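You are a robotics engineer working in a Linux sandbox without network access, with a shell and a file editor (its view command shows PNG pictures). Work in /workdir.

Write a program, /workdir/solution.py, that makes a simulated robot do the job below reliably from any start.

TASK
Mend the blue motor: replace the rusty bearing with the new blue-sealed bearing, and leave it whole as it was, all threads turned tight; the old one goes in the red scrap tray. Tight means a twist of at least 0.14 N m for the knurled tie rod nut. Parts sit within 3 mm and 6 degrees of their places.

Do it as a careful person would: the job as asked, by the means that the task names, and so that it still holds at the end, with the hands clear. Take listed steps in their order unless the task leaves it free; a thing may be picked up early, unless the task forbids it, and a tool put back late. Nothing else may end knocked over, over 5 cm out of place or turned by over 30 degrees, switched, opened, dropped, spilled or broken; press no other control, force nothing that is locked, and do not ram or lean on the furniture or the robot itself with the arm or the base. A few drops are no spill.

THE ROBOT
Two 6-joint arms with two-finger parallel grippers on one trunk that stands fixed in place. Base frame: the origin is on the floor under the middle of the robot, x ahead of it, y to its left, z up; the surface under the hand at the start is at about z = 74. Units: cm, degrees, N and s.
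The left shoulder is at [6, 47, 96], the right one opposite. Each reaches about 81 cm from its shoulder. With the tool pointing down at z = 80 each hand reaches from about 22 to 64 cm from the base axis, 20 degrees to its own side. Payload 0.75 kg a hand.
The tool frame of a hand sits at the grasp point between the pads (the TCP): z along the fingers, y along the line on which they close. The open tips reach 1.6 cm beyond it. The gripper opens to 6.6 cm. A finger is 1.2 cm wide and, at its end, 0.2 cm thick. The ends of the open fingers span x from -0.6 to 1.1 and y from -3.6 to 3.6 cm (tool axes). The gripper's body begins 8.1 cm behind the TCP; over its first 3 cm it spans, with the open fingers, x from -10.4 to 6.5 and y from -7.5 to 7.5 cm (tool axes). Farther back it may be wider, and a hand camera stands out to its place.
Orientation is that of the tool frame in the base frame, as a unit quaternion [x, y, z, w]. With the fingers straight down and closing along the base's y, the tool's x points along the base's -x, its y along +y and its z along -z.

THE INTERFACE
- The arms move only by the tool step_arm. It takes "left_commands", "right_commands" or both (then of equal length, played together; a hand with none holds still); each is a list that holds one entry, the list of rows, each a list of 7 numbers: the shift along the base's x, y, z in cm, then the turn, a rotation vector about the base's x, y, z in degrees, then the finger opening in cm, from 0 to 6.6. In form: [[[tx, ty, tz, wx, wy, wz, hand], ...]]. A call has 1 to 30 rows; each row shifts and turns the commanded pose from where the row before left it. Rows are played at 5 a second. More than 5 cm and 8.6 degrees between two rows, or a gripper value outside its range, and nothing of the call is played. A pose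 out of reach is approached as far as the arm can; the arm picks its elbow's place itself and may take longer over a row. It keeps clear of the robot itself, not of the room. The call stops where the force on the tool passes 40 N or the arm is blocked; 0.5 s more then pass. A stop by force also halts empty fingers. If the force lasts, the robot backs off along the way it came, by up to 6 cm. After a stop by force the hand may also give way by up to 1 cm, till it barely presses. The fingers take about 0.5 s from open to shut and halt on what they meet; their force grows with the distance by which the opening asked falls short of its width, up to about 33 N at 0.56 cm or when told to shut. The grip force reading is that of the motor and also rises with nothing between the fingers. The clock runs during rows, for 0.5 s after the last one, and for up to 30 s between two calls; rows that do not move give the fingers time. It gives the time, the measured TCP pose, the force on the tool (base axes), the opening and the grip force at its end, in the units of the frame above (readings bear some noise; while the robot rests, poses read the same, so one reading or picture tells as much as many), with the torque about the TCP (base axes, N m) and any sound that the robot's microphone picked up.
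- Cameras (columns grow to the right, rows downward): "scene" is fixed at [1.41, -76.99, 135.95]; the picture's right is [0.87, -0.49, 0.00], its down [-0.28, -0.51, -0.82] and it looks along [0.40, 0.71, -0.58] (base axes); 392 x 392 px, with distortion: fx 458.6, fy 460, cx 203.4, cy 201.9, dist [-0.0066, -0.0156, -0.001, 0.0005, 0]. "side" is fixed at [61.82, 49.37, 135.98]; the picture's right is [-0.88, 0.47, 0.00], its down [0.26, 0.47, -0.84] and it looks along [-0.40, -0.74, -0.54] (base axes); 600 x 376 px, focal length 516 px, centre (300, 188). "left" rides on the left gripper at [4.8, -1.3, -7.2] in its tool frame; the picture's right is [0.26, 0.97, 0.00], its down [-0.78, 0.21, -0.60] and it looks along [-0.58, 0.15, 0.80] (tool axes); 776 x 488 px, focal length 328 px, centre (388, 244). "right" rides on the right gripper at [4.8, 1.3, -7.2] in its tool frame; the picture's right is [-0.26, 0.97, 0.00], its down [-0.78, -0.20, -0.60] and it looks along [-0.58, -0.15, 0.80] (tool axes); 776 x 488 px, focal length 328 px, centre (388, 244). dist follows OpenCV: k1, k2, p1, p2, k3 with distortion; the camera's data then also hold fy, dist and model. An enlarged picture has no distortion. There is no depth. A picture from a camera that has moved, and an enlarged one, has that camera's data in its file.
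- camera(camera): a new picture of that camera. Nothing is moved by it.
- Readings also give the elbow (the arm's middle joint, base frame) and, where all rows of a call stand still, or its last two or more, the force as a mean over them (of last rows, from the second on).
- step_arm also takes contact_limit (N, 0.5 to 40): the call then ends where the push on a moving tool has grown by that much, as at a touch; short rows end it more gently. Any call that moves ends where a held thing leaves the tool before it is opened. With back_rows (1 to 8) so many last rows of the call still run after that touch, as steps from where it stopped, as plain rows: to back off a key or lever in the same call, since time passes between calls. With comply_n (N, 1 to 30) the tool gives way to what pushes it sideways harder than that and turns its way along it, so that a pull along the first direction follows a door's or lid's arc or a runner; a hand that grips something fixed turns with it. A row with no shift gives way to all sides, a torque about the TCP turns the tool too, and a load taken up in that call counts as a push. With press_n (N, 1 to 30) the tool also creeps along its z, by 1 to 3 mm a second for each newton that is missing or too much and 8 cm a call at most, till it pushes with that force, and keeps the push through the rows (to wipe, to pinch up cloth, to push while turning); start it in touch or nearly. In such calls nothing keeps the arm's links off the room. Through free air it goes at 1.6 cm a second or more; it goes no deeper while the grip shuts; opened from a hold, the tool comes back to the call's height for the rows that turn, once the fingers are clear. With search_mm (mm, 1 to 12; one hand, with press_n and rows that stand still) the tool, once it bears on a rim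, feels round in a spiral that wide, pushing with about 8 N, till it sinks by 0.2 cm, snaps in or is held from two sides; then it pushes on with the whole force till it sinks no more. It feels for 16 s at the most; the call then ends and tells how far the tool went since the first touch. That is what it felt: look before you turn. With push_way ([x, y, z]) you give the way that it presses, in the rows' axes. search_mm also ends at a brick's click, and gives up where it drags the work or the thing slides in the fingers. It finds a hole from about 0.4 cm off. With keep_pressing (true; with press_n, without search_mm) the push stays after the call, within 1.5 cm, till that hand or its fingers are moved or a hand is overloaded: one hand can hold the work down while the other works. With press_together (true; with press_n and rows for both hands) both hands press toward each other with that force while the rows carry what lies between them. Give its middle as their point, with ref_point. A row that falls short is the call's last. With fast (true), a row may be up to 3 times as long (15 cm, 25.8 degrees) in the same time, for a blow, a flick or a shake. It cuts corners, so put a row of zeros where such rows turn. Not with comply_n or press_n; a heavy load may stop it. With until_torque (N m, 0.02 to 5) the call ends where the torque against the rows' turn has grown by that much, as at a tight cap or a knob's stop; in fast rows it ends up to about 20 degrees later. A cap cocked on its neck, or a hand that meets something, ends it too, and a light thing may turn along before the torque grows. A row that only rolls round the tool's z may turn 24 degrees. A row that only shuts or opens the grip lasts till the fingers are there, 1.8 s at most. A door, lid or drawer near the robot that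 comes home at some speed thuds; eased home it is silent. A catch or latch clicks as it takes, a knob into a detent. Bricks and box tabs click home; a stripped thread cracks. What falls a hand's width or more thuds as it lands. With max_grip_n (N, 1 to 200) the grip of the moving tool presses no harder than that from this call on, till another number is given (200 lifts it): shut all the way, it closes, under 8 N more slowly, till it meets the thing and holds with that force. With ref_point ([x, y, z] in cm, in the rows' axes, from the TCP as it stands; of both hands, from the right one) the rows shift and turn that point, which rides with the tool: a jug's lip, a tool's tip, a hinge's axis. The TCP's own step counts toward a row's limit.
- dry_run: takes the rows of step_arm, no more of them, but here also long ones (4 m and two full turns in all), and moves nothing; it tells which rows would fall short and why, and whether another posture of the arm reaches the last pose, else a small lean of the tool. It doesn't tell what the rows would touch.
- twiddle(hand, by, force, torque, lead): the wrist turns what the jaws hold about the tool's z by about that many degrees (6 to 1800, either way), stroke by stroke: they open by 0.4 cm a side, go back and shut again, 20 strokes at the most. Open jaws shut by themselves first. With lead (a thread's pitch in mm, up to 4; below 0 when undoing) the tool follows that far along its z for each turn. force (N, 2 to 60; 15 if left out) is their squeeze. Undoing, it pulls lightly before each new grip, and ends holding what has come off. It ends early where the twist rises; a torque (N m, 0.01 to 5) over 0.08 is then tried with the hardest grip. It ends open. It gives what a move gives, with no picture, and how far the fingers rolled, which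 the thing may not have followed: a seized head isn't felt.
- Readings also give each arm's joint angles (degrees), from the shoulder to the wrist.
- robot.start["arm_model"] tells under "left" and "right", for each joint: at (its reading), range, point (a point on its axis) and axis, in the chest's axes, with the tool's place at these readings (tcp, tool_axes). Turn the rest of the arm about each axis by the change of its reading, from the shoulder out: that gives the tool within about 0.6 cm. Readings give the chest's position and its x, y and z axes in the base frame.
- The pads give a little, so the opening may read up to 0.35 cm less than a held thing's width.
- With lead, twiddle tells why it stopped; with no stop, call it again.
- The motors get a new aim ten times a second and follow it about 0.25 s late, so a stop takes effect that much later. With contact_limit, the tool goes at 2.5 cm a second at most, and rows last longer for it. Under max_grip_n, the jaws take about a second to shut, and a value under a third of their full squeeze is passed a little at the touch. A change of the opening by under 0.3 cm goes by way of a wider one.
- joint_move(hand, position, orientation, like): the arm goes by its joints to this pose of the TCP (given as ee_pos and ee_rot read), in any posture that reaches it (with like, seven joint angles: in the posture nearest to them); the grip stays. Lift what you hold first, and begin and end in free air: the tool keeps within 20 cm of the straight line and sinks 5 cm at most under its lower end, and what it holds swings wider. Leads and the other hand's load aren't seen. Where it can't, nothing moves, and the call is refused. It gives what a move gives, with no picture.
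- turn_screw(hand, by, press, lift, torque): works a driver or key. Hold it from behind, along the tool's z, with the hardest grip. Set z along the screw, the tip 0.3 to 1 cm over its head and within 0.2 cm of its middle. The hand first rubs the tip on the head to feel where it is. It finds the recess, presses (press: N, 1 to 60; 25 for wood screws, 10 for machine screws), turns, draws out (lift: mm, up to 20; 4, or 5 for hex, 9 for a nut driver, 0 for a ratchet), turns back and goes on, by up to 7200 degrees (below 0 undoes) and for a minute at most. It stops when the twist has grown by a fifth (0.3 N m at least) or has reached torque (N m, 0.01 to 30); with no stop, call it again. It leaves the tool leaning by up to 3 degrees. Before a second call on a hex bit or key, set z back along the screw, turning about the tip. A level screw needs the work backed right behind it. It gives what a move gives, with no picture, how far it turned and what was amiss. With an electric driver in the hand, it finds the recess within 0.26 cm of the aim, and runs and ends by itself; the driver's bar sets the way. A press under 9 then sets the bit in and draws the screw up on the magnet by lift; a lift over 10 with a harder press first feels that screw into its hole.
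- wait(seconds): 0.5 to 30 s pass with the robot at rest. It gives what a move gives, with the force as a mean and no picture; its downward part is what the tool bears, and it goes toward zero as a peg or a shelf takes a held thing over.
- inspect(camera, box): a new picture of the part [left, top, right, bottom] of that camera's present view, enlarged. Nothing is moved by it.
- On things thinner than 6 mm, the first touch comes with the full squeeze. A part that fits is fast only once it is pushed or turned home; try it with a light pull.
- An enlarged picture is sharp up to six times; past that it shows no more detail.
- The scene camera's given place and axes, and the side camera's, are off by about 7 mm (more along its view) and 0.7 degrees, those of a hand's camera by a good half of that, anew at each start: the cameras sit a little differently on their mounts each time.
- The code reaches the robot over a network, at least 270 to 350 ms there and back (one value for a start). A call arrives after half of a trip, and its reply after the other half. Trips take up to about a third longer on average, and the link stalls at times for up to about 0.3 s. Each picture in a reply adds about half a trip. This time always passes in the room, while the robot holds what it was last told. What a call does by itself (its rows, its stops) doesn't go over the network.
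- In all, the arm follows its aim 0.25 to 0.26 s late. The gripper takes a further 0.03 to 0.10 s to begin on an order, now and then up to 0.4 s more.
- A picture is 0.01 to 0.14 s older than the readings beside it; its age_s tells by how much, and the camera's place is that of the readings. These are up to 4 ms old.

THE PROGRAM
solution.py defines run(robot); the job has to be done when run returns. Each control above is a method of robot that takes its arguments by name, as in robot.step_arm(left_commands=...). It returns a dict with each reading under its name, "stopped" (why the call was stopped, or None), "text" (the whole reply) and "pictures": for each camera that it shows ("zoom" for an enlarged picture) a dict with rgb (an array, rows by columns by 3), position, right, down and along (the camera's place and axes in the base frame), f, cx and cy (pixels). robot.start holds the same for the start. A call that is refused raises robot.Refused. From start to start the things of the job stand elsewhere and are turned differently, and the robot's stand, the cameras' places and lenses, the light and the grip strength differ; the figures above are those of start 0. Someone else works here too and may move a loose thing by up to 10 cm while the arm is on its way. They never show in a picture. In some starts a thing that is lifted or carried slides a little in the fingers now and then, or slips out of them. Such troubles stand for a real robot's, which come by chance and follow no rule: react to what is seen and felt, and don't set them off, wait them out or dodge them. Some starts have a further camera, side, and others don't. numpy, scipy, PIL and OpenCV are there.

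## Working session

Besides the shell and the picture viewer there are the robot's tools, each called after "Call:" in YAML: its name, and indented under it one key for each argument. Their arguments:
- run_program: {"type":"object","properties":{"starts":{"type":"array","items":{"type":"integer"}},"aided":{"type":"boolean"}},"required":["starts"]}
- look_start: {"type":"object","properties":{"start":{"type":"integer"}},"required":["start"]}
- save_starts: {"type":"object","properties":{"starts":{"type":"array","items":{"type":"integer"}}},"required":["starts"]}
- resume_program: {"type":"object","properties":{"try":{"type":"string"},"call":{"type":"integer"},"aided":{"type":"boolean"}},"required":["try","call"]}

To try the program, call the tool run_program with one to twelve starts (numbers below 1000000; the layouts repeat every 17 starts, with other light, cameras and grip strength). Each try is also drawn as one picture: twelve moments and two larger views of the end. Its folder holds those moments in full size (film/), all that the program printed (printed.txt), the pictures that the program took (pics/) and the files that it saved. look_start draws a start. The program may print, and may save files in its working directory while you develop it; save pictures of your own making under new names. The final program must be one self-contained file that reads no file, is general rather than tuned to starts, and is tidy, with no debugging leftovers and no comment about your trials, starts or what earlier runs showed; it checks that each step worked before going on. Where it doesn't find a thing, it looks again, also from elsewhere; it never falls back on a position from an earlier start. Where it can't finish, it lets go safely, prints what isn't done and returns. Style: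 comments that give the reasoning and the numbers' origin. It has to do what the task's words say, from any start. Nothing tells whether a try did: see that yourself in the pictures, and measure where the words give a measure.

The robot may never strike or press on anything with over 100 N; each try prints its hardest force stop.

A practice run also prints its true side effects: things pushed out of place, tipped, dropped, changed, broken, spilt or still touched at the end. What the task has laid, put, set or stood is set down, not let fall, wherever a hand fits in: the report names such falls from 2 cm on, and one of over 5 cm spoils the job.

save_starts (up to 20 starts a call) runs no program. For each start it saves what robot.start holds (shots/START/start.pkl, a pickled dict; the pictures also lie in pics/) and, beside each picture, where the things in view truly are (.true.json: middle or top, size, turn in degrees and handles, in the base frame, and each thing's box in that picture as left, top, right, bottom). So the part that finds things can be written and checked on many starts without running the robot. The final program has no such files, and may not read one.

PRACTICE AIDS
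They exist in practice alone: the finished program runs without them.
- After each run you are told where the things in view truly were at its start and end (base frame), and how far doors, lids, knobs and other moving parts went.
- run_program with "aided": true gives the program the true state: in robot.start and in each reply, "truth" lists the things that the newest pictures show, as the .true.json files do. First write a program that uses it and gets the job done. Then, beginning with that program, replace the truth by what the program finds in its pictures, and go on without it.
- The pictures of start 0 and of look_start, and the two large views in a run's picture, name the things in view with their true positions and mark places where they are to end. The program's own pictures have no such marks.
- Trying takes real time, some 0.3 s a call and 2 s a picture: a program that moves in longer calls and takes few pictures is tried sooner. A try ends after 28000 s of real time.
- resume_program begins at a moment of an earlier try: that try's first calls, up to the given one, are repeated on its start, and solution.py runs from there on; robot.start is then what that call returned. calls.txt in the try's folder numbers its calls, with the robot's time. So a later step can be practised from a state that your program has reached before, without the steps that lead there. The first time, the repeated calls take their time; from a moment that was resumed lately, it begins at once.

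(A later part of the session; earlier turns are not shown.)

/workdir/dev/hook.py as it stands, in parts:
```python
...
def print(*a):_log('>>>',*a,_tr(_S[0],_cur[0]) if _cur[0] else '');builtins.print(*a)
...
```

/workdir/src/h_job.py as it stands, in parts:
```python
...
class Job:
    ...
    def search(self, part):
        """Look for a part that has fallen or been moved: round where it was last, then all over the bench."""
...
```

```bash
cd /workdir && grep -n "" runs/041_start194/log.txt | cut -c1-230 | sed -n 30,150p
```

```text
30:      ! 95 stopped in row 13 (left hand): the held thing left the tool; the commanded pose is now the measured one ['heard: thud']
31:>>> Trying to remove the nut: the left arm was stopped: stopped in row 13 (left hand): the held thing left the tool; the commanded pose is now the measured one T[47.5, 33.6, 75.1] y81.0 t90
32:[95 t213] let_go [left]
33:[98 t218] remove [nut]
34:  [98 t218] search [nut]
35:      [101 t220] examine_fallen nut -> True [46.47 34.29 75.6 ] y-95.2 t91.2 q0.77 slant[ 0.03 -0.67] T[47.5, 33.6, 75.1] y82.0 t90 pic18 fits[]
36:    [101 t220] examine nut -> True [46.47 34.29 75.6 ] y-95.2 t91.2 q0.77 slant[ 0.03 -0.67] T[47.5, 33.6, 75.1] y82.0 t90 pic18 fits[]
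37:  [101 t220] upend [nut]
38:        [104 t228] examine_fallen nut -> True [46.51 33.7  75.58] y-96.0 t89.9 q0.76 slant[-0.03 -0.72] T[47.5, 33.6, 75.1] y82.0 t90 pic19 fits[]
39:      [104 t228] examine nut -> True [46.51 33.7  75.58] y-96.0 t89.9 q0.76 slant[-0.03 -0.72] T[47.5, 33.6, 75.1] y82.0 t90 pic19 fits[]
40:        [106 t231] examine_fallen nut -> False  slant[-0.04 -0.72] T[47.5, 33.6, 75.1] y82.0 t90 pic20 fits[]
41:      [106 t231] examine nut -> False  slant[-0.04 -0.72] T[47.5, 33.6, 75.1] y82.0 t90 pic20 fits[]
42:    [106 t231] approach nut -> False 
43:  [106 t231] upend [nut]
44:        [110 t237] examine_fallen nut -> True [46.51 33.67 75.58] y-95.7 t90.2 q0.64 slant[-0.04 -0.71] T[47.5, 33.6, 75.1] y82.0 t90 pic21 fits[]
45:      [110 t237] examine nut -> True [46.51 33.67 75.58] y-95.7 t90.2 q0.64 slant[-0.04 -0.71] T[47.5, 33.6, 75.1] y82.0 t90 pic21 fits[]
46:        [112 t240] examine_fallen nut -> False  slant[-0.05 -0.72] T[47.5, 33.6, 75.1] y82.0 t90 pic22 fits[]
47:      [112 t240] examine nut -> False  slant[-0.05 -0.72] T[47.5, 33.6, 75.1] y82.0 t90 pic22 fits[]
48:    [112 t240] approach nut -> False 
49:  [112 t240] upend [nut]
50:        [116 t247] examine_fallen nut -> False  slant[-0.04 -0.71] T[47.5, 33.6, 75.1] y82.0 t90 pic23 fits[]
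51:      [116 t247] examine nut -> False  slant[-0.04 -0.71] T[47.5, 33.6, 75.1] y82.0 t90 pic23 fits[]
52:      [116 t247] search [nut]
53:          [120 t254] examine_fallen nut -> True [46.34 33.99 75.79] y-94.0 t91.6 q0.85 slant[-0.   -0.66] T[47.5, 33.6, 75.1] y82.0 t90 pic25 fits[]
54:        [120 t254] examine nut -> True [46.34 33.99 75.79] y-94.0 t91.6 q0.85 slant[-0.   -0.66] T[47.5, 33.6, 75.1] y82.0 t90 pic25 fits[]
55:    [120 t254] approach nut -> False 
56:  [120 t254] upend [nut]
57:        [123 t261] examine_fallen nut -> True [46.5  33.64 75.73] y-95.7 t89.8 q0.67 slant[-0.04 -0.72] T[47.5, 33.6, 75.1] y82.0 t90 pic26 fits[]
58:      [123 t261] examine nut -> True [46.5  33.64 75.73] y-95.7 t89.8 q0.67 slant[-0.04 -0.72] T[47.5, 33.6, 75.1] y82.0 t90 pic26 fits[]
59:        [125 t264] examine_fallen nut -> False  slant[-0.05 -0.73] T[47.5, 33.6, 75.1] y82.0 t90 pic27 fits[]
60:      [125 t264] examine nut -> False  slant[-0.05 -0.73] T[47.5, 33.6, 75.1] y82.0 t90 pic27 fits[]
61:    [125 t264] approach nut -> False 
62:  [125 t264] upend [nut]
63:        [129 t271] examine_fallen nut -> True [46.5  33.66 75.6 ] y-95.7 t90.1 q0.66 slant[-0.04 -0.71] T[47.5, 33.6, 75.1] y82.0 t90 pic28 fits[]
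64:      [129 t271] examine nut -> True [46.5  33.66 75.6 ] y-95.7 t90.1 q0.66 slant[-0.04 -0.71] T[47.5, 33.6, 75.1] y82.0 t90 pic28 fits[]
65:        [131 t273] examine_fallen nut -> False  slant[-0.04 -0.73] T[47.5, 33.6, 75.1] y82.0 t90 pic29 fits[]
66:      [131 t273] examine nut -> False  slant[-0.04 -0.73] T[47.5, 33.6, 75.1] y82.0 t90 pic29 fits[]
67:    [131 t273] approach nut -> False 
68:  [131 t273] upend [nut]
69:        [135 t280] examine_fallen nut -> False  slant[-0.04 -0.71] T[47.5, 33.6, 75.1] y82.0 t90 pic30 fits[]
70:      [135 t280] examine nut -> False  slant[-0.04 -0.71] T[47.5, 33.6, 75.1] y82.0 t90 pic30 fits[]
71:      [135 t280] search [nut]
72:          [139 t287] examine_fallen nut -> True [46.35 33.99 75.95] y-94.3 t91.7 q0.85 slant[-0.   -0.66] T[47.5, 33.6, 75.1] y82.0 t90 pic32 fits[]
73:        [139 t287] examine nut -> True [46.35 33.99 75.95] y-94.3 t91.7 q0.85 slant[-0.   -0.66] T[47.5, 33.6, 75.1] y82.0 t90 pic32 fits[]
74:    [139 t287] approach nut -> False 
75:  [139 t287] upend [nut]
76:        [142 t295] examine_fallen nut -> True [46.51 33.66 75.65] y-95.6 t90.1 q0.67 slant[-0.04 -0.71] T[47.5, 33.6, 75.1] y82.0 t90 pic33 fits[]
77:      [142 t295] examine nut -> True [46.51 33.66 75.65] y-95.6 t90.1 q0.67 slant[-0.04 -0.71] T[47.5, 33.6, 75.1] y82.0 t90 pic33 fits[]
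78:        [144 t298] examine_fallen nut -> False  slant[-0.04 -0.73] T[47.5, 33.6, 75.1] y82.0 t90 pic34 fits[]
79:      [144 t298] examine nut -> False  slant[-0.04 -0.73] T[47.5, 33.6, 75.1] y82.0 t90 pic34 fits[]
80:    [144 t298] approach nut -> False 
81:  [144 t298] upend [nut]
82:        [148 t304] examine_fallen nut -> False  slant[-0.04 -0.71] T[47.5, 33.6, 75.1] y82.0 t90 pic35 fits[]
83:      [148 t304] examine nut -> False  slant[-0.04 -0.71] T[47.5, 33.6, 75.1] y82.0 t90 pic35 fits[]
84:      [148 t304] search [nut]
85:          [152 t311] examine_fallen nut -> True [46.33 34.01 75.97] y-94.4 t91.6 q0.85 slant[-0.   -0.66] T[47.5, 33.6, 75.1] y82.0 t90 pic37 fits[]
86:        [152 t311] examine nut -> True [46.33 34.01 75.97] y-94.4 t91.6 q0.85 slant[-0.   -0.66] T[47.5, 33.6, 75.1] y82.0 t90 pic37 fits[]
87:    [152 t311] approach nut -> False 
88:  [152 t311] upend [nut]
89:        [155 t319] examine_fallen nut -> True [46.49 33.66 75.67] y-95.7 t89.9 q0.68 slant[-0.04 -0.72] T[47.5, 33.6, 75.1] y82.0 t90 pic38 fits[]
90:      [155 t319] examine nut -> True [46.49 33.66 75.67] y-95.7 t89.9 q0.68 slant[-0.04 -0.72] T[47.5, 33.6, 75.1] y82.0 t90 pic38 fits[]
91:        [157 t322] examine_fallen nut -> False  slant[-0.05 -0.72] T[47.5, 33.6, 75.1] y82.0 t90 pic39 fits[]
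92:      [157 t322] examine nut -> False  slant[-0.05 -0.72] T[47.5, 33.6, 75.1] y82.0 t90 pic39 fits[]
93:    [157 t322] approach nut -> False 
94:  [157 t322] upend [nut]
95:        [161 t328] examine_fallen nut -> True [46.5  33.68 75.59] y-95.8 t90.1 q0.67 slant[-0.04 -0.71] T[47.5, 33.6, 75.1] y82.0 t90 pic40 fits[]
96:      [161 t328] examine nut -> True [46.5  33.68 75.59] y-95.8 t90.1 q0.67 slant[-0.04 -0.71] T[47.5, 33.6, 75.1] y82.0 t90 pic40 fits[]
97:        [163 t331] examine_fallen nut -> False  slant[-0.04 -0.73] T[47.5, 33.6, 75.1] y82.0 t90 pic41 fits[]
98:      [163 t331] examine nut -> False  slant[-0.04 -0.73] T[47.5, 33.6, 75.1] y82.0 t90 pic41 fits[]
99:    [163 t331] approach nut -> False 
100:>>> Trying to remove the nut: the nut can't be stood up T[47.5, 33.6, 75.1] y82.0 t90
101:[163 t331] let_go [left]
102:[165 t338] remove [nut]
103:  [165 t338] upend [nut]
104:        [169 t345] examine_fallen nut -> True [46.49 33.9  75.47] y-94.7 t91.6 q0.75 slant[-0.04 -0.71] T[47.5, 33.6, 75.1] y82.0 t90 pic42 fits[]
105:      [169 t345] examine nut -> True [46.49 33.9  75.47] y-94.7 t91.6 q0.75 slant[-0.04 -0.71] T[47.5, 33.6, 75.1] y82.0 t90 pic42 fits[]
106:        [171 t348] examine_fallen nut -> True [46.48 33.94 75.42] y-95.2 t91.7 q0.87 slant[-0.05 -0.72] T[47.5, 33.6, 75.1] y82.0 t90 pic43 fits[]
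107:      [171 t348] examine nut -> True [46.48 33.94 75.42] y-95.2 t91.7 q0.87 slant[-0.05 -0.72] T[47.5, 33.6, 75.1] y82.0 t90 pic43 fits[]
108:    [173 t352] approach nut -> True roll -96 lean 12.1 stretch 43.8 miss [ 0.08 -0.02  0.08]
109:    [175 t357] set_down [left,[47.05 40.27 74.24] y0.0 t0.0 q1.00]
110:      [184 t374] sink nut -> 0.17 F[-4.  1. 12.] T[47.3, 40.2, 75.1] y177.0 t89
111:      [186 t378] release nut -> None F[ 1.  1. -5.] T[47.1, 40.2, 75.1] y178.0 t90
112:      [187 t378] examine_fallen nut -> True [46.97 39.25 75.37] y0.1 t89.8 q0.87 slant[ 0.06 -0.74] T[47.1, 40.2, 75.1] y178.0 t90 pic44 fits[]
113:    [187 t378] examine nut -> True [46.97 39.25 75.37] y0.1 t89.8 q0.87 slant[ 0.06 -0.74] T[47.1, 40.2, 75.1] y178.0 t90 pic44 fits[]
114:  [187 t378] upend [nut]
115:        [192 t389] examine_fallen nut -> True [47.2  39.34 75.31] y-0.3 t90.4 q0.86 slant[ 0.16 -0.73] T[47.1, 40.2, 75.1] y178.0 t90 pic45 fits[]
116:      [192 t389] examine nut -> True [47.2  39.34 75.31] y-0.3 t90.4 q0.86 slant[ 0.16 -0.73] T[47.1, 40.2, 75.1] y178.0 t90 pic45 fits[]
117:        [194 t392] examine_fallen nut -> True [47.19 39.3  75.3 ] y-0.8 t90.7 q0.92 slant[ 0.12 -0.75] T[47.1, 40.2, 75.1] y178.0 t90 pic46 fits[]
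118:      [194 t392] examine nut -> True [47.19 39.3  75.3 ] y-0.8 t90.7 q0.92 slant[ 0.12 -0.75] T[47.1, 40.2, 75.1] y178.0 t90 pic46 fits[]
119:    [196 t396] approach nut -> True roll -139 lean 46.0 stretch 43.0 miss [-0.1  -0.02 -0.13]
120:    [198 t400] set_down [left,[41.05 38.27 74.24] y30.0 t0.0 q1.00]
121:      ! 201 stopped in row 2 (left hand): the held thing left the tool; the commanded pose is now the measured one ['heard: thud']
122:>>> Trying to remove the nut: the left arm was stopped: stopped in row 2 (left hand): the held thing left the tool; the commanded pose is now the measured one T[57.1, 40.8, 75.0] y-82.0 t180
123:[201 t408] let_go [left]
124:[204 t414] remove [nut]
125:  [204 t414] search [nut]
126:      [208 t419] examine_fallen nut -> True [57.13 41.36 76.16] y174.9 t179.9 q0.93 slant[ 0.11 -0.66] T[57.1, 40.8, 75.0] y-82.0 t180 pic48 fits[]
127:    [208 t419] examine nut -> True [57.13 41.36 76.16] y174.9 t179.9 q0.93 slant[ 0.11 -0.66] T[57.1, 40.8, 75.0] y-82.0 t180 pic48 fits[]
128:  [208 t419] upend [nut]
129:        [212 t429] examine_fallen nut -> True [57.17 40.82 76.31] y174.8 t178.8 q0.99 slant[ 0.15 -0.7 ] T[57.1, 40.8, 75.0] y-82.0 t180 pic49 fits[]
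130:      [212 t429] examine nut -> True [57.17 40.82 76.31] y174.8 t178.8 q0.99 slant[ 0.15 -0.7 ] T[57.1, 40.8, 75.0] y-82.0 t180 pic49 fits[]
131:        [214 t432] examine_fallen nut -> True [57.12 40.82 76.26] y174.8 t178.8 q0.95 slant[ 0.12 -0.71] T[57.1, 40.8, 75.0] y-82.0 t180 pic50 fits[]
132:      [214 t432] examine nut -> True [57.12 40.82 76.26] y174.8 t178.8 q0.95 slant[ 0.12 -0.71] T[57.1, 40.8, 75.0] y-82.0 t180 pic50 fits[]
133:    [215 t435] approach nut -> True roll -116 lean 42.4 stretch 45.3 miss [-0.04 -0.02  0.04]
134:    [217 t439] set_down [left,[53.05 44.27 74.24] y-60.0 t0.0 q1.00]
135:      [226 t459] sink nut -> 0.28 F[-3. -0.  6.] T[52.8, 44.3, 75.3] y-131.0 t103
136:      [228 t463] release nut -> None F[-11.   4.   2.] T[53.2, 43.6, 75.0] y175.0 t67
137:      [229 t463] examine_fallen nut -> True [53.74 42.86 74.98] y-132.9 t65.3 q0.80 slant[ 0.11 -0.71] T[53.2, 43.6, 75.0] y175.0 t67 pic51 fits[]
138:    [229 t463] examine nut -> True [53.74 42.86 74.98] y-132.9 t65.3 q0.80 slant[ 0.11 -0.71] T[53.2, 43.6, 75.0] y175.0 t67 pic51 fits[]
139:  [229 t463] upend [nut]
140:        [234 t474] examine_fallen nut -> True [53.67 42.77 74.75] y-135.0 t67.3 q0.98 slant[ 0.18 -0.7 ] T[53.2, 43.6, 75.0] y175.0 t67 pic52 fits[]
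141:      [234 t474] examine nut -> True [53.67 42.77 74.75] y-135.0 t67.3 q0.98 slant[ 0.18 -0.7 ] T[53.2, 43.6, 75.0] y175.0 t67 pic52 fits[]
142:        [237 t478] examine_fallen nut -> True [53.66 42.78 74.71] y-134.4 t66.1 q1.00 slant[ 0.16 -0.71] T[53.2, 43.6, 75.0] y175.0 t67 pic53 fits[]
143:      [237 t478] examine nut -> True [53.66 42.78 74.71] y-134.4 t66.1 q1.00 slant[ 0.16 -0.71] T[53.2, 43.6, 75.0] y175.0 t67 pic53 fits[]
144:    [241 t485] approach nut -> True roll -105 lean 30.1 stretch 42.7 miss [-0.09  0.08 -0.02]
145:    [243 t489] set_down [left,[41.05 38.27 74.24] y45.0 t0.0 q1.00]
146:      [252 t507] sink nut -> 0.15 F[-6.  1. 12.] T[40.9, 38.3, 75.1] y-106.0 t2
147:      [254 t510] release nut -> None F[-0. -1. -5.] T[40.9, 38.3, 75.0] y-106.0 t0
148:      [255 t510] examine_fallen nut -> True [40.95 38.27 74.17] y45.0 t0.6 q0.94 slant[ 0.05 -0.8 ] T[40.9, 38.3, 75.0] y-106.0 t0 pic54 fits[]
149:    [255 t510] examine nut -> True [40.95 38.27 74.17] y45.0 t0.6 q0.94 slant[ 0.05 -0.8 ] T[40.9, 38.3, 75.0] y-106.0 t0 pic54 fits[]
150:[255 t510] remove [nut]
```

```bash
cd /workdir && sed -n '186,196p;203,210p' runs/041_start200/spy.txt | cut -c1-260; grep -h "approach rusty" runs/039_start*/log.txt runs/041_start*/log.txt | cut -c1-120; grep -n -B22 -A22 "doesn't get tight" runs/041_start194/log.txt | cut -c1-220
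```

```text
186 l t416.9 n5 [1.37, -1.74, -3.43, -0.59, -0.13, -0.17] 4.24  -> [41.42, 15.87, 88.02] F[-4.6, 5.6, 1.7] Tz-0.04 w4.28 g0.1   T-
187 inspect {'camera': 'left', 'box': [300, 102, 498, 226]} pic30
188 l t419.1 n5 [0.67, -0.39, -1.61, 0.23, 0.0, 0.07] 4.24  -> [41.99, 15.32, 86.52] F[-4.8, 4.2, 1.2] Tz-0.04 w4.28 g0.0   T[42.0, 15.0, 84.9] y-91.0 t0
189 l t421.3 n5 [-0.07, 0.02, 0.56, -0.63, -0.4, -0.07] 0.0  -> [42.11, 15.23, 86.61] F[0.53, -0.7, 0.18] Tz-0.01 w3.04 g24.8   T[42.0, 15.0, 84.9] y-91.0 t1
190 l t423.7 n11 [-0.03, -0.1, 6.29, -0.45, -1.0, -0.01] 0.0  -> [42.12, 15.2, 89.29] F[1.3, -2.0, -5.5] Tz0.05 w0.98 g24.9 stopped in row 8 (left hand): the force on the tool passed its limit at 47 N (the readings are from after the stop); the commanded pose 
191 l t424.7 n0  joint_move  -> [42.13, 15.19, 89.29] F[1.5, -1.1, -3.0] Tz-0.02 w0.98 g24.7   T[42.0, 15.0, 84.9] y-91.0 t0
192 l t426.5 n4 [0.0, 0.0, 0.0, 0.0, 0.0, 0.0] 2.18  -> [42.19, 15.18, 89.34] F[1.52, -1.64, -1.09] Tz-0.02 w2.15 g0.1   T[42.0, 15.0, 84.9] y-91.0 t0
193 l t429.4 n10 [-0.02, 0.1, 10.81, -1.02, -1.18, 0.08] 2.18  -> [42.39, 15.08, 99.37] F[0.2, 0.0, -4.7] Tz0.02 w2.15 g0.1   T[42.0, 15.0, 84.9] y-91.0 t0
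194 l t431.6 n7 [-0.3, 0.02, 2.27, 19.09, 20.67, 3.14] 6.6  -> [42.18, 15.17, 102.86] F[-9.7, 8.2, -4.6] Tz-0.05 w6.64 g0.0   T[42.0, 15.0, 84.9] y-91.0 t0
195 camera {'camera': 'left'} pic31
196 inspect {'camera': 'left', 'box': [250, 0, 535, 178]} pic32
203 inspect {'camera': 'left', 'box': [300, 102, 501, 228]} pic36
204 l t442.7 n5 [0.45, -0.41, -1.65, 0.13, -0.02, 0.21] 4.24  -> [41.92, 15.46, 86.37] F[-5.1, 4.3, 1.6] Tz-0.01 w4.22 g0.2   T[42.0, 15.0, 84.9] y-91.0 t0
205 l t444.8 n5 [-0.01, 0.23, 0.5, -0.15, -0.27, 0.02] 0.0  -> [41.98, 15.39, 86.39] F[1.87, -2.1, -0.28] Tz-0.02 w3.04 g25.6   T[42.0, 15.0, 84.9] y-91.0 t0
206 l t447.9 n11 [-0.01, -0.24, 6.35, -1.02, -1.1, 0.0] 0.0  -> [42.06, 15.29, 91.98] F[-0.8, 0.0, -5.6] Tz0.03 w3.04 g24.8   T[42.1, 14.9, 90.5] y-90.0 t1
207 l t449.3 n3 [0.19, 0.04, 0.89, -0.41, -0.27, 0.29] 0.0  -> [42.18, 15.23, 92.89] F[1.0, -0.9, -5.4] Tz0.02 w3.04 g24.8   T[42.3, 14.9, 91.4] y-90.0 t1
208 l t452.6 n12 [-7.29, -20.69, -1.23, 1.56, 1.37, -21.93] 0.0  -> [35.03, -5.33, 92.49] F[-6.1, 9.6, -1.5] Tz-0.02 w3.04 g25.3   T[35.0, -5.8, 91.0] y-112.0 t1
209 l t454.4 n5 [0.25, 0.39, -4.81, 0.53, 0.29, 0.41] 0.0  -> [35.35, -5.3, 88.23] F[0.7, -3.4, 2.2] Tz0.0 w3.04 g24.5   T[35.3, -5.8, 86.7] y-112.0 t1
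210 camera {'camera': 'left'} pic37
  [188 t416] approach rusty bearing -> True roll -7 lean 0.2 stretch 56.4 miss [0.06 0.02 0.15]
  [209 t460] approach rusty bearing -> True roll -6 lean 0.3 stretch 56.6 miss [-0.02 -0.12 -0.  ]
  [185 t422] approach rusty bearing -> True roll 139 lean 25.1 stretch 58.1 miss [-0.03 -0.02  0.01]
  [177 t412] approach rusty bearing -> True roll 2 lean 0.4 stretch 52.7 miss [ 0.1  -0.01  0.02]
  [198 t458] approach rusty bearing -> True roll 29 lean 0.2 stretch 49.8 miss [ 0.01 -0.02  0.01]
  [332 t694] approach rusty bearing -> True roll 1 lean 25.3 stretch 57.1 miss [0.04 0.1  0.12]
  [178 t413] approach rusty bearing -> True roll 13 lean 25.2 stretch 40.4 miss [-0.02 -0.04 -0.05]
  [190 t424] approach rusty bearing -> True roll -5 lean 0.2 stretch 56.3 miss [-0.09  0.01 -0.04]
  [212 t472] approach rusty bearing -> False 
  [219 t490] approach rusty bearing -> True roll 51 lean 0.1 stretch 55.3 miss [ 0.01 -0.12  0.05]
  [187 t425] approach rusty bearing -> True roll 5 lean 20.0 stretch 56.8 miss [ 0.02 -0.03  0.11]
  [176 t407] approach rusty bearing -> True roll 3 lean 25.4 stretch 43.2 miss [ 0.02 -0.06  0.09]
  [187 t428] approach rusty bearing -> True roll 8 lean 20.3 stretch 57.0 miss [ 0.12  0.06 -0.02]
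  [188 t419] approach rusty bearing -> True roll -7 lean 25.5 stretch 40.8 miss [ 0.06 -0.09  0.17]
  [204 t443] approach rusty bearing -> True roll -7 lean 24.9 stretch 40.8 miss [-0.02  0.07  0.03]
  [173 t389] approach rusty bearing -> True roll 1 lean 20.3 stretch 38.9 miss [-0.04  0.05  0.06]
  [185 t414] approach rusty bearing -> True roll 3 lean 15.9 stretch 56.2 miss [-0.02 -0.05 -0.03]
184-    [383 t777] measure_hold new bearing -> [36.77 10.28 84.19] y17.5 t1.2 q0.61 inhand[0.76 0.01 1.76] turn[-0.01  1.41  0.03] T[37.0, 10.0, 84.9] y162.0 t1 pic71
185-  [385 t782] release new bearing -> None F[ 8. 16. -1.] T[37.0, 10.0, 84.9] y162.0 t0
186-  [386 t782] examine new bearing -> True [36.73 10.37 84.14] y17.5 t0.0 q0.84 slant[1.93 2.14] T[37.0, 10.0, 84.9] y162.0 t0 pic72 fits[0.84]
187-[386 t782] fit [end shield]
188-    [390 t794] examine end shield -> True [57.23 46.28 74.11] y134.9 t0.0 q0.89 slant[-0.02 -1.03] T[57.2, 46.3, 75.0] y-47.0 t0 pic73 fits[0.89]
189-    [393 t798] examine end shield -> True [57.22 46.26 74.12] y134.9 t0.0 q0.86 slant[ 0.01 -0.97] T[57.2, 46.3, 75.0] y-47.0 t0 pic74 fits[0.86]
190-  [394 t800] approach end shield -> True roll 1 lean 0.2 stretch 51.9 miss [-0.02  0.01 -0.04]
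191-  [396 t804] insert [left]
192-    [400 t814] measure_hold end shield -> [37.14 10.24 90.19] y92.1 t0.6 q0.82 inhand[0.31 0.01 2.42] turn[-0.19 -0.33  0.22] T[37.1, 10.0, 91.0] y-90.0 t1 pic75
193-    [417 t838] sink end shield -> 0.00 F[ 1. -1. 10.] T[37.0, 10.0, 85.0] y-90.0 t0
194-    [418 t838] measure_hold end shield -> [37.12 10.18 84.26] y92.2 t0.2 q0.78 inhand[0.32 0.01 2.41] turn[0.1  0.45 0.02] T[37.0, 10.0, 85.0] y-90.0 t0 pic76
195-  [420 t842] release end shield -> None F[ 1. -1. -4.] T[37.0, 10.0, 85.0] y-90.0 t0
196-  [421 t842] examine end shield -> True [37.12 10.18 84.21] y92.3 t0.0 q0.82 slant[-0.31 -0.6 ] T[37.0, 10.0, 85.0] y-90.0 t0 pic77 fits[0.82]
197-[421 t842] fit [nut]
198-    [425 t851] examine nut -> True [59.13 34.23 74.2 ] y-105.0 t0.0 q0.96 slant[-0.17 -0.91] T[59.1, 34.2, 75.0] y-78.0 t0 pic78 fits[0.96]
199-    [427 t854] examine nut -> True [59.15 34.22 74.17] y-105.0 t0.0 q0.93 slant[-0.17 -0.91] T[59.1, 34.2, 75.0] y-78.0 t0 pic79 fits[0.93]
200-  [428 t856] approach nut -> True roll -2 lean 0.1 stretch 55.0 miss [-0.06  0.05 -0.08]
201-  [430 t860] insert [left]
202-    [434 t870] measure_hold nut -> [37.12  5.7  87.51] y-57.6 t0.1 q0.95 inhand[0.08 0.01 2.24] turn[-0.12 -0.14  0.  ] T[37.0, 5.5, 88.2] y-30.0 t0 pic80
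203-    [445 t886] sink nut -> 0.52 F[-1.  0.  9.] T[37.0, 5.5, 86.1] y-30.0 t0
204-    [446 t886] measure_hold nut -> [37.06  5.68 85.41] y-57.7 t0.8 q0.90 inhand[0.1  0.02 2.24] turn[-0.2   0.75 -0.01] T[37.0, 5.5, 86.1] y-30.0 t0 pic81
205-  [446 t886] screw_on [left,nut]
206:>>> Trying to fit the nut: the nut doesn't get tight T[37.0, 5.5, 85.6] y-60.0 t0
207-[515 t1030] let_go [left]
208-[517 t1035] fit [nut]
209-    [519 t1037] examine nut -> True [37.08  5.71 84.95] y92.3 t0.0 q0.93 slant[-0.28 -0.42] T[37.0, 5.5, 85.6] y-60.0 t0 pic82 fits[0.93]
210-    [521 t1039] examine nut -> True [37.07  5.68 84.94] y92.3 t0.0 q0.93 slant[-0.33 -0.54] T[37.0, 5.5, 85.6] y-60.0 t0 pic83 fits[0.93]
211-  [522 t1042] approach nut -> True roll 85 lean 0.2 stretch 53.1 miss [-0.    0.01 -0.04]
212-  [522 t1042] unscrew [left,nut]
213-  [548 t1124] insert [left]
214-    [552 t1131] measure_hold nut -> [36.97  5.55 87.45] y-57.7 t0.8 q0.93 inhand[0.24 0.02 2.43] turn[-0.41  0.68  0.  ] T[36.9, 5.4, 88.2] y-30.0 t0 pic84
215-    [565 t1150] sink nut -> 0.54 F[-0. -0.  9.] T[37.0, 5.5, 86.1] y-30.0 t0
216-    [566 t1150] measure_hold nut -> [37.08  5.68 85.42] y-57.5 t0.7 q0.91 inhand[0.25 0.02 2.45] turn[-0.12  0.44 -0.  ] T[37.0, 5.5, 86.1] y-30.0 t0 pic85
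217-  [566 t1150] screw_on [left,nut]
218-  [617 t1266] release nut -> None F[ 2. -2. -4.] T[37.0, 5.5, 85.6] y-57.0 t0
219-  [618 t1266] examine nut -> True [37.08  5.67 84.97] y92.3 t0.0 q0.93 slant[-0.33 -0.54] T[37.0, 5.5, 85.6] y-57.0 t0 pic86 fits[0.93]
220-[618 t1266] fit [nut]
221-      [623 t1276] examine_fallen nut -> True [40.9  38.39 74.15] y45.0 t0.1 q0.92 slant[-0.06 -0.84] T[40.9, 38.3, 75.0] y-106.0 t0 pic87 fits[]
222-    [623 t1276] examine nut -> True [40.9  38.39 74.15] y45.0 t0.1 q0.92 slant[-0.06 -0.84] T[40.9, 38.3, 75.0] y-106.0 t0 pic87 fits[]
223-    [625 t1279] examine nut -> True [40.89 38.37 74.21] y45.0 t0.0 q0.92 slant[-0.06 -0.86] T[40.9, 38.3, 75.0] y-106.0 t0 pic88 fits[0.92]
224-  [626 t1282] approach nut -> True roll -16 lean 0.1 stretch 36.3 miss [-0.05  0.07 -0.01]
225-  [628 t1286] insert [left]
226-    [633 t1296] measure_hold nut -> [37.08 14.72 87.22] y122.4 t0.5 q0.96 inhand[0.02 0.02 2.35] turn[-0.36 -0.17  0.  ] T[37.0, 14.6, 88.0] y-28.0 t0 pic89
227-    [646 t1315] sink nut -> 0.48 F[-3.  2.  8.] T[37.0, 14.5, 86.1] y-28.0 t0
228-    [647 t1315] measure_hold nut -> [37.03 14.66 85.34] y122.3 t0.2 q0.97 inhand[0.02 0.03 2.36] turn[-0.26  0.11 -0.  ] T[37.0, 14.5, 86.1] y-28.0 t0 pic90grep: runs/039_start*/log.txt: No such file or directory
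```

```bash
cd /workdir && sed -n '462,516p' runs/041_start194/spy.txt | cut -c1-200; echo; sed -n '600,617p' runs/041_start194/spy.txt | cut -c1-200
```

```text
462 l t939.2 n15 [0.0, -0.01, -0.05, -3.16, 7.65, 285.75] 3.17  -> [37.02, 5.81, 87.56] F[0.5, -1.8, -0.5] Tz0.01 w3.19 g0.0   T[37.0, 5.5, 85.8] y-3.0 t0
463 l t940.6 n3 [-0.04, 0.15, -0.9, 1.15, 0.68, -0.09] 3.17  -> [37.03, 5.78, 87.56] F[-2.7, 5.3, 0.9] Tz0.01 w3.19 g0.2   T[37.0, 5.5, 85.8] y-3.0 t0
464 l t945.5 n17 [0.0, -0.08, 0.87, 2.04, -6.94, -286.18] 0.0 {'max_grip_n': 12.0} -> [37.0, 5.75, 87.54] F[0.3, -1.2, 0.5] Tz0.0 w2.07 g12.9   T[37.0, 5.5, 85.8] y72.0 t0
465 l t949.3 n15 [-0.03, -0.03, -0.02, -3.15, 6.19, 286.13] 3.17  -> [37.04, 5.75, 87.58] F[2.5, -1.8, -1.2] Tz0.01 w3.15 g0.0   T[37.0, 5.5, 85.8] y72.0 t0
466 l t950.7 n3 [0.2, 0.11, -1.01, 0.76, 0.6, 0.36] 3.17  -> [37.09, 5.8, 87.12] F[-6.8, 7.8, -0.6] Tz-0.04 w3.15 g0.0   T[37.0, 5.5, 85.8] y72.0 t0
467 l t955.3 n17 [-0.09, -0.08, 0.65, 2.18, -5.92, -286.27] 0.0 {'max_grip_n': 12.0} -> [37.07, 5.71, 87.18] F[-2.4, 2.1, 1.3] Tz0.05 w2.12 g12.0   T[37.0, 5.5, 85.7] y149.0 t0
468 l t959.3 n15 [-0.02, -0.09, 0.07, -3.0, 5.3, 285.89] 3.17  -> [37.08, 5.69, 87.22] F[0.9, -3.0, -0.9] Tz0.0 w3.22 g0.0   T[37.0, 5.5, 85.7] y148.0 t0
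469 l t960.7 n3 [0.06, 0.23, 0.83, -0.58, -0.3, 0.38] 3.17  -> [37.06, 5.72, 87.48] F[6.1, -7.0, -2.9] Tz0.0 w3.22 g0.0   T[37.0, 5.5, 85.7] y148.0 t0
470 l t962.1 n3 [-0.16, 0.27, -1.92, 1.72, 1.3, -0.3] 3.17  -> [37.12, 5.98, 87.12] F[0.3, -1.3, 2.9] Tz-0.02 w3.22 g0.0   T[37.0, 5.5, 85.7] y148.0 t0
471 l t963.5 n3 [0.04, -0.55, 1.33, -1.28, -0.96, -0.19] 3.17  -> [37.03, 5.76, 87.26] F[-2.2, 3.1, -3.3] Tz0.03 w3.22 g0.0   T[37.0, 5.5, 85.7] y148.0 t0
472 l t965.5 n5 [0.04, 0.09, -0.17, 0.03, -0.07, -0.11] 0.0  -> [37.12, 5.77, 87.27] F[-0.6, 1.12, 0.22] Tz0.0 w2.06 g21.2   T[37.0, 5.5, 85.7] y149.0 t0
473 l t966.7 n1 [0.0, 0.0, 0.0, 0.27, -0.49, -23.89] 0.0  -> [37.14, 5.77, 87.27] F[0.7, 0.3, -1.2] Tz0.03 w2.06 g20.7   T[37.0, 5.5, 85.7] y125.0 t0
474 l t967.7 n1 [0.0, 0.0, 0.0, 0.27, -0.49, -23.89] 0.0  -> [37.15, 5.76, 87.27] F[-1.9, 2.5, -2.5] Tz0.04 w2.06 g20.7   T[37.0, 5.5, 85.7] y102.0 t0
475 l t968.7 n1 [0.0, 0.0, 0.0, 0.27, -0.49, -23.89] 0.0  -> [37.17, 5.74, 87.27] F[-2.0, 3.6, -3.6] Tz0.04 w2.06 g20.9   T[37.0, 5.5, 85.7] y78.0 t0
476 l t969.7 n1 [0.0, 0.0, 0.0, 0.27, -0.49, -23.89] 0.0  -> [37.16, 5.7, 87.29] F[-2.7, 2.8, -3.4] Tz0.02 w2.06 g21.0   T[37.0, 5.5, 85.7] y54.0 t0
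477 l t970.8 n1 [0.0, 0.0, 0.0, 0.27, -0.49, -23.89] 0.0  -> [37.15, 5.68, 87.29] F[0.0, 0.7, -3.0] Tz0.06 w2.06 g20.9   T[37.0, 5.5, 85.7] y30.0 t0
478 l t971.8 n1 [0.0, 0.0, 0.0, 0.27, -0.49, -23.89] 0.0  -> [37.13, 5.65, 87.28] F[-1.6, 2.1, -1.5] Tz0.02 w2.06 g21.2   T[37.0, 5.5, 85.7] y6.0 t0
479 l t972.9 n1 [0.0, 0.0, 0.0, 0.27, -0.49, -23.89] 0.0  -> [37.09, 5.64, 87.26] F[-2.0, 1.9, -0.4] Tz0.06 w2.06 g20.6   T[37.0, 5.5, 85.7] y-18.0 t0
480 l t973.9 n1 [0.0, 0.0, 0.0, 0.27, -0.49, -23.89] 0.0  -> [37.07, 5.64, 87.25] F[-0.6, -0.1, -0.6] Tz0.09 w2.06 g21.4   T[37.0, 5.5, 85.6] y-42.0 t0
481 l t975.0 n1 [0.0, 0.0, 0.0, 0.27, -0.49, -23.89] 0.0  -> [37.13, 5.75, 87.25] F[-1.3, 2.5, -0.6] Tz0.2 w2.11 g21.0   T[37.0, 5.5, 85.6] y-57.0 t0
482 l t978.4 n12 [0.1, -0.01, -0.01, -2.07, 4.43, 215.35] 3.17  -> [37.14, 5.74, 87.29] F[-1.5, 1.7, -1.4] Tz-0.01 w3.23 g0.0   T[37.0, 5.5, 85.6] y-57.0 t0
483 l t979.8 n3 [-0.09, 0.09, 0.72, -0.51, -0.36, 0.05] 3.17  -> [37.12, 5.77, 87.33] F[4.3, -5.9, -3.6] Tz-0.01 w3.23 g0.0   T[37.0, 5.5, 85.6] y-57.0 t0
484 l t981.8 n5 [0.04, -0.02, -0.67, 0.73, 0.49, -0.21] 0.0  -> [37.12, 5.76, 87.36] F[-0.36, 0.6, 0.05] Tz0.04 w2.05 g20.7   T[37.0, 5.5, 85.6] y-57.0 t0
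485 l t982.9 n1 [0.0, 0.0, 0.0, 0.1, -0.23, -14.0] 0.0  -> [37.14, 5.8, 87.37] F[-2.6, 3.3, -0.4] Tz0.15 w2.11 g21.0   T[37.0, 5.5, 85.6] y-57.0 t0
486 l t984.7 n4 [0.02, 0.03, 0.04, -0.2, 0.21, 14.21] 3.17  -> [37.12, 5.78, 87.38] F[3.1, -4.1, -0.4] Tz0.0 w3.2 g0.1   T[37.0, 5.5, 85.6] y-57.0 t0
487 l t986.1 n3 [-0.18, -0.05, 0.57, -0.7, -0.5, -0.11] 3.17  -> [37.01, 5.8, 87.34] F[7.7, -9.4, -1.4] Tz0.0 w3.2 g0.1   T[37.0, 5.5, 85.6] y-57.0 t0
488 l t988.1 n5 [0.07, 0.04, -0.63, 0.56, 0.32, -0.09] 0.0  -> [37.09, 5.77, 87.36] F[0.77, -0.64, 0.09] Tz0.03 w2.07 g21.3   T[37.0, 5.5, 85.6] y-57.0 t0
489 l t989.2 n1 [0.0, 0.0, 0.0, 0.16, -0.28, -14.0] 0.0  -> [37.11, 5.79, 87.36] F[-0.4, 0.0, 0.4] Tz0.16 w2.13 g20.4   T[37.0, 5.5, 85.6] y-58.0 t0
490 l t991.1 n4 [0.1, -0.01, 0.03, -0.23, 0.18, 14.1] 3.17  -> [37.11, 5.78, 87.38] F[-1.8, 2.3, -1.7] Tz0.06 w3.19 g0.1   T[37.0, 5.5, 85.6] y-58.0 t0
491 l t992.5 n3 [-0.05, 0.03, -0.8, 0.8, 0.78, 0.0] 3.17  -> [37.05, 5.85, 87.23] F[-6.2, 7.8, 0.8] Tz0.0 w3.19 g0.1   T[37.0, 5.5, 85.6] y-58.0 t0
492 l t994.7 n5 [0.01, 0.01, 0.66, -0.68, -0.59, 0.06] 0.0  -> [37.09, 5.86, 87.28] F[-0.66, 0.71, 0.12] Tz0.0 w2.08 g20.8   T[37.0, 5.5, 85.6] y-58.0 t0
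493 l t995.8 n1 [0.0, 0.0, 0.0, 0.14, -0.26, -14.0] 0.0  -> [37.14, 5.88, 87.28] F[-1.1, 0.0, 0.1] Tz0.1 w2.1 g21.2   T[37.0, 5.5, 85.6] y-58.0 t0
494 l t996.8 n1 [0.0, 0.0, 0.0, 0.14, -0.26, -14.0] 0.0  -> [37.22, 5.91, 87.29] F[0.1, 0.1, -1.4] Tz0.14 w2.09 g21.0   T[37.0, 5.5, 85.6] y-59.0 t0
495 l t998.9 n5 [0.17, 0.06, 0.07, -0.23, 0.5, 28.15] 3.17  -> [37.23, 5.91, 87.37] F[-0.7, 1.3, -1.9] Tz0.01 w3.16 g0.0   T[37.0, 5.5, 85.6] y-59.0 t0
496 l t1000.3 n3 [-0.32, -0.05, -0.3, 0.16, 0.24, -0.19] 3.17  -> [37.1, 5.85, 87.12] F[5.8, -6.5, 0.0] Tz0.0 w3.16 g0.0   T[37.0, 5.5, 85.6] y-59.0 t0
497 l t1002.3 n5 [0.22, -0.05, 0.19, -0.41, -0.28, -0.04] 0.0  -> [37.09, 5.85, 87.13] F[-0.1, 0.31, 0.08] Tz0.0 w2.07 g20.8   T[37.0, 5.5, 85.6] y-59.0 t0
498 l t1003.3 n1 [0.0, 0.0, 0.0, 0.15, -0.31, -14.0] 0.0  -> [37.14, 5.93, 87.16] F[-1.7, 2.8, 1.1] Tz0.13 w2.12 g20.8   T[37.0, 5.5, 85.6] y-59.0 t0
499 l t1005.1 n4 [0.04, 0.08, 0.04, -0.05, 0.44, 14.3] 3.17  -> [37.13, 5.9, 87.17] F[3.0, -4.3, -0.2] Tz-0.03 w3.19 g0.0   T[37.0, 5.5, 85.6] y-59.0 t0
500 l t1006.6 n3 [-0.13, -0.13, -0.65, 0.91, 0.33, -0.31] 3.17  -> [37.09, 5.77, 87.27] F[-5.5, 7.6, -0.1] Tz0.03 w3.19 g0.0   T[37.0, 5.5, 85.6] y-59.0 t0
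501 l t1008.6 n5 [0.06, -0.01, 0.76, -0.73, -0.38, -0.06] 0.0  -> [37.1, 5.76, 87.33] F[2.84, -3.89, 0.97] Tz0.03 w2.05 g21.2   T[37.0, 5.5, 85.6] y-59.0 t0
502 l t1009.6 n1 [0.0, 0.0, 0.0, 0.12, -0.25, -14.0] 0.0  -> [37.12, 5.76, 87.34] F[-3.0, 3.5, -0.4] Tz0.16 w2.12 g21.0   T[37.0, 5.5, 85.6] y-59.0 t0
503 l t1011.2 n4 [0.03, -0.01, 0.07, -0.12, 0.3, 14.17] 3.17  -> [37.12, 5.73, 87.37] F[1.9, -1.5, -1.1] Tz0.01 w3.21 g0.1   T[37.0, 5.5, 85.6] y-59.0 t0
504 l t1012.6 n3 [-0.1, 0.12, -0.25, 0.06, 0.07, 0.08] 3.17  -> [37.14, 5.75, 87.29] F[3.4, -6.1, 0.5] Tz-0.01 w3.21 g0.0   T[37.0, 5.5, 85.6] y-59.0 t0
505 l t1014.6 n5 [0.1, -0.1, 0.16, -0.08, -0.16, -0.09] 0.0  -> [37.1, 5.75, 87.29] F[1.47, -2.04, -0.04] Tz0.01 w2.04 g21.3   T[37.0, 5.5, 85.6] y-59.0 t0
506 l t1015.6 n1 [0.0, 0.0, 0.0, 0.14, -0.26, -14.0] 0.0  -> [37.12, 5.84, 87.37] F[-4.6, 6.4, 0.1] Tz0.13 w2.12 g20.5   T[37.0, 5.5, 85.6] y-59.0 t0
507 l t1017.9 n4 [-0.02, 0.09, 0.08, -0.04, 0.37, 14.06] 3.17  -> [37.11, 5.81, 87.39] F[0.6, -1.1, -1.4] Tz-0.08 w3.18 g0.1   T[37.0, 5.5, 85.6] y-59.0 t0
508 l t1019.3 n3 [-0.21, 0.0, -0.32, 0.12, 0.11, -0.11] 3.17  -> [37.08, 5.8, 87.39] F[3.2, -1.9, 0.8] Tz0.01 w3.18 g0.0   T[37.0, 5.5, 85.6] y-59.0 t0
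509 l t1021.3 n5 [0.16, -0.03, 0.31, -0.09, -0.14, 0.19] 0.0  -> [37.09, 5.8, 87.39] F[1.93, -2.6, -0.05] Tz0.02 w2.1 g20.9   T[37.0, 5.5, 85.6] y-59.0 t0
510 l t1022.5 n1 [0.0, 0.0, 0.0, 0.11, -0.24, -14.0] 0.0  -> [37.14, 5.9, 87.4] F[-3.3, 5.3, -0.7] Tz0.15 w2.11 g20.6   T[37.0, 5.5, 85.6] y-59.0 t0
511 l t1024.3 n4 [0.06, 0.11, 0.0, 0.05, 0.23, 13.88] 3.17  -> [37.14, 5.91, 87.41] F[2.5, -3.9, -0.8] Tz-0.04 w3.19 g0.1   T[37.0, 5.5, 85.6] y-60.0 t0
512 l t1025.7 n3 [-0.23, -0.05, -0.37, -0.03, 0.14, -0.11] 3.17  -> [37.19, 5.81, 87.26] F[4.3, -5.1, 0.7] Tz-0.04 w3.19 g0.1   T[37.0, 5.5, 85.6] y-60.0 t0
513 l t1027.7 n5 [0.26, -0.04, 0.21, -0.17, -0.22, -0.09] 0.0  -> [37.09, 5.83, 87.25] F[-2.76, 3.33, -0.29] Tz0.01 w2.05 g20.7   T[37.0, 5.5, 85.6] y-60.0 t0
514 l t1028.7 n1 [0.0, 0.0, 0.0, 0.12, -0.25, -14.0] 0.0  -> [37.14, 5.86, 87.29] F[-4.4, 5.8, -0.5] Tz0.11 w2.12 g21.1   T[37.0, 5.5, 85.6] y-60.0 t0
515 l t1029.8 n1 [0.0, 0.0, 0.0, 0.13, -0.25, -14.0] 0.0  -> [37.2, 5.85, 87.28] F[-0.7, 0.1, -0.2] Tz0.15 w2.08 g21.3   T[37.0, 5.5, 85.6] y-60.0 t0
516 l t1031.6 n4 [0.01, 0.05, 0.02, 0.04, 0.03, 1.35] 3.28  -> [37.18, 5.84, 87.29] F[2.09, -2.68, -0.69] Tz-0.02 w3.27 g0.1   T[37.0, 5.5, 85.6] y-60.0 t0

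600 l t1239.4 n1 [0.0, 0.0, 0.0, 0.16, -0.44, -23.9] 0.0  -> [37.06, 5.55, 87.31] F[4.0, -6.2, -0.6] Tz0.03 w2.08 g20.5   T[37.0, 5.5, 85.6] y-28.0 t0
601 l t1240.4 n1 [0.0, 0.0, 0.0, 0.16, -0.44, -23.9] 0.0  -> [37.02, 5.58, 87.27] F[1.3, -2.5, 0.3] Tz0.11 w2.08 g21.6   T[37.0, 5.5, 85.6] y-44.0 t0
602 l t1241.4 n1 [0.0, 0.0, 0.0, 0.16, -0.44, -23.9] 0.0  -> [37.12, 5.72, 87.3] F[1.1, -2.2, -0.3] Tz0.24 w2.09 g20.8   T[37.0, 5.5, 85.6] y-55.0 t0
603 l t1245.0 n13 [0.03, -0.1, -0.01, -1.97, 5.48, 239.26] 3.17  -> [37.12, 5.67, 87.32] F[-1.7, 1.2, -1.8] Tz-0.03 w3.18 g0.0   T[37.0, 5.5, 85.6] y-56.0 t0
604 l t1246.5 n3 [-0.07, 0.22, 0.47, 0.1, -0.41, -0.12] 3.17  -> [37.0, 5.98, 87.14] F[6.2, -8.0, -1.8] Tz-0.01 w3.18 g0.1   T[37.0, 5.5, 85.6] y-56.0 t0
605 l t1247.8 n3 [0.09, -0.45, -0.29, -0.35, -0.02, -0.2] 3.17  -> [37.18, 5.61, 87.5] F[-3.5, 3.8, -1.9] Tz-0.01 w3.18 g0.0   T[37.0, 5.5, 85.6] y-56.0 t0
606 l t1249.2 n3 [0.04, 0.37, 0.36, -0.07, -0.06, 0.16] 3.17  -> [37.2, 5.71, 87.33] F[6.5, -9.6, -1.7] Tz-0.02 w3.18 g0.1   T[37.0, 5.5, 85.6] y-56.0 t0
607 l t1250.7 n3 [-0.21, 0.07, -0.7, 0.93, 0.71, -0.03] 3.17  -> [37.14, 5.75, 87.33] F[2.7, -1.7, -1.4] Tz0.02 w3.18 g0.2   T[37.0, 5.5, 85.6] y-56.0 t0
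608 l t1252.7 n5 [0.11, -0.1, 0.09, -0.41, -0.3, 0.07] 0.0  -> [37.12, 5.78, 87.33] F[2.51, -3.45, 1.63] Tz-0.01 w2.08 g21.3   T[37.0, 5.5, 85.6] y-56.0 t0
609 l t1253.7 n1 [0.0, 0.0, 0.0, 0.12, -0.27, -14.0] 0.0  -> [37.13, 5.75, 87.33] F[-2.2, 0.7, -0.1] Tz0.15 w2.11 g20.7   T[37.0, 5.5, 85.6] y-56.0 t0
610 l t1255.4 n4 [-0.01, 0.0, 0.0, -0.13, 0.36, 14.08] 3.17  -> [37.12, 5.75, 87.34] F[-1.1, 1.0, -0.1] Tz0.0 w3.18 g0.0   T[37.0, 5.5, 85.6] y-56.0 t0
611 l t1256.8 n3 [-0.22, 0.09, -0.86, 0.99, 0.63, -0.27] 3.17  -> [37.07, 5.81, 87.16] F[-1.3, 2.1, 2.6] Tz0.01 w3.18 g0.1   T[37.0, 5.5, 85.6] y-56.0 t0
612 l t1258.8 n5 [0.16, -0.03, 0.68, -0.71, -0.62, 0.35] 0.0  -> [37.1, 5.81, 87.08] F[-0.92, 1.23, -0.15] Tz0.0 w2.05 g21.0   T[37.0, 5.5, 85.6] y-56.0 t0
613 l t1259.8 n1 [0.0, 0.0, 0.0, 0.1, -0.21, -14.0] 0.0  -> [37.14, 5.84, 87.08] F[1.7, -2.8, 0.6] Tz0.05 w2.11 g21.2   T[37.0, 5.5, 85.6] y-56.0 t0
614 l t1260.8 n1 [0.0, 0.0, 0.0, 0.1, -0.21, -14.0] 0.0  -> [37.19, 5.87, 87.09] F[2.4, -3.3, -0.4] Tz0.19 w2.08 g21.4   T[37.0, 5.5, 85.6] y-56.0 t0
615 l t1261.8 n1 [0.0, 0.0, 0.0, 0.1, -0.21, -14.0] 0.0  -> [37.32, 5.93, 87.09] F[5.9, -7.5, 2.7] Tz0.11 w2.1 g20.8   T[37.0, 5.5, 85.6] y-57.0 t0
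616 l t1263.6 n4 [0.25, 0.12, -0.07, -0.02, -0.08, 1.13] 3.27  -> [37.33, 5.94, 87.09] F[3.28, -4.23, 0.34] Tz0.0 w3.29 g0.1   T[37.0, 5.5, 85.6] y-57.0 t0
617 l t1265.6 n6 [0.02, -0.02, 3.41, -0.68, -0.7, -0.14] 3.27  -> [37.25, 6.07, 89.49] F[1.7, -1.5, -3.9] Tz0.01 w3.29 g0.1   T[37.0, 5.5, 85.6] y-57.0 t0
```

```bash
cd /workdir; grep -l "until_torque" dev/*.py src_*/*.py; python3 - <<'E'
import re,glob,numpy as np,collections
# readings by step index and size within a seated, fresh grip
R=collections.defaultdict(list)
for d in sorted(glob.glob('runs/0[234]*_start*/spy.txt')):
    prev=None;k=0
    for l in open(d):
        m=re.search(r'^(\d+) (\w) t\S+ n(\d+) \[(.*?)\] (\S+) .*Tz(\S+) w(\S+) g(\S+)(?:.* T\[(.*?)\] y(\S+))?',l)
        if not m:continue
        dz=float(m[4].split(',')[-1]);w=float(m[7])
        if m[3]=='1' and 1.7<w<2.4 and -16<dz<-10:
            k+=1;R[(k if k<4 else 4,'weak' if float(m[8])<26 else 'strong')].append(float(m[6]))
        else:k=0
for key in sorted(R):v=np.array(R[key]);print(key,len(v),np.percentile(v,[0,10,25,50,75,90,100]).round(2))
E
```

```text
src_021/h_job.py
(1, 'strong') 104 [0.05 0.1  0.14 0.2  0.26 0.29 0.39]
(1, 'weak') 58 [0.03 0.08 0.11 0.15 0.22 0.26 0.32]
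(2, 'strong') 24 [0.07 0.21 0.25 0.27 0.3  0.31 0.38]
(2, 'weak') 22 [0.1  0.14 0.16 0.2  0.24 0.26 0.29]
(3, 'strong') 3 [0.01 0.05 0.11 0.21 0.22 0.23 0.23]
(3, 'weak') 2 [0.11 0.12 0.13 0.16 0.18 0.19 0.2 ]
(4, 'strong') 8 [0.02 0.03 0.04 0.06 0.08 0.09 0.1 ]
```

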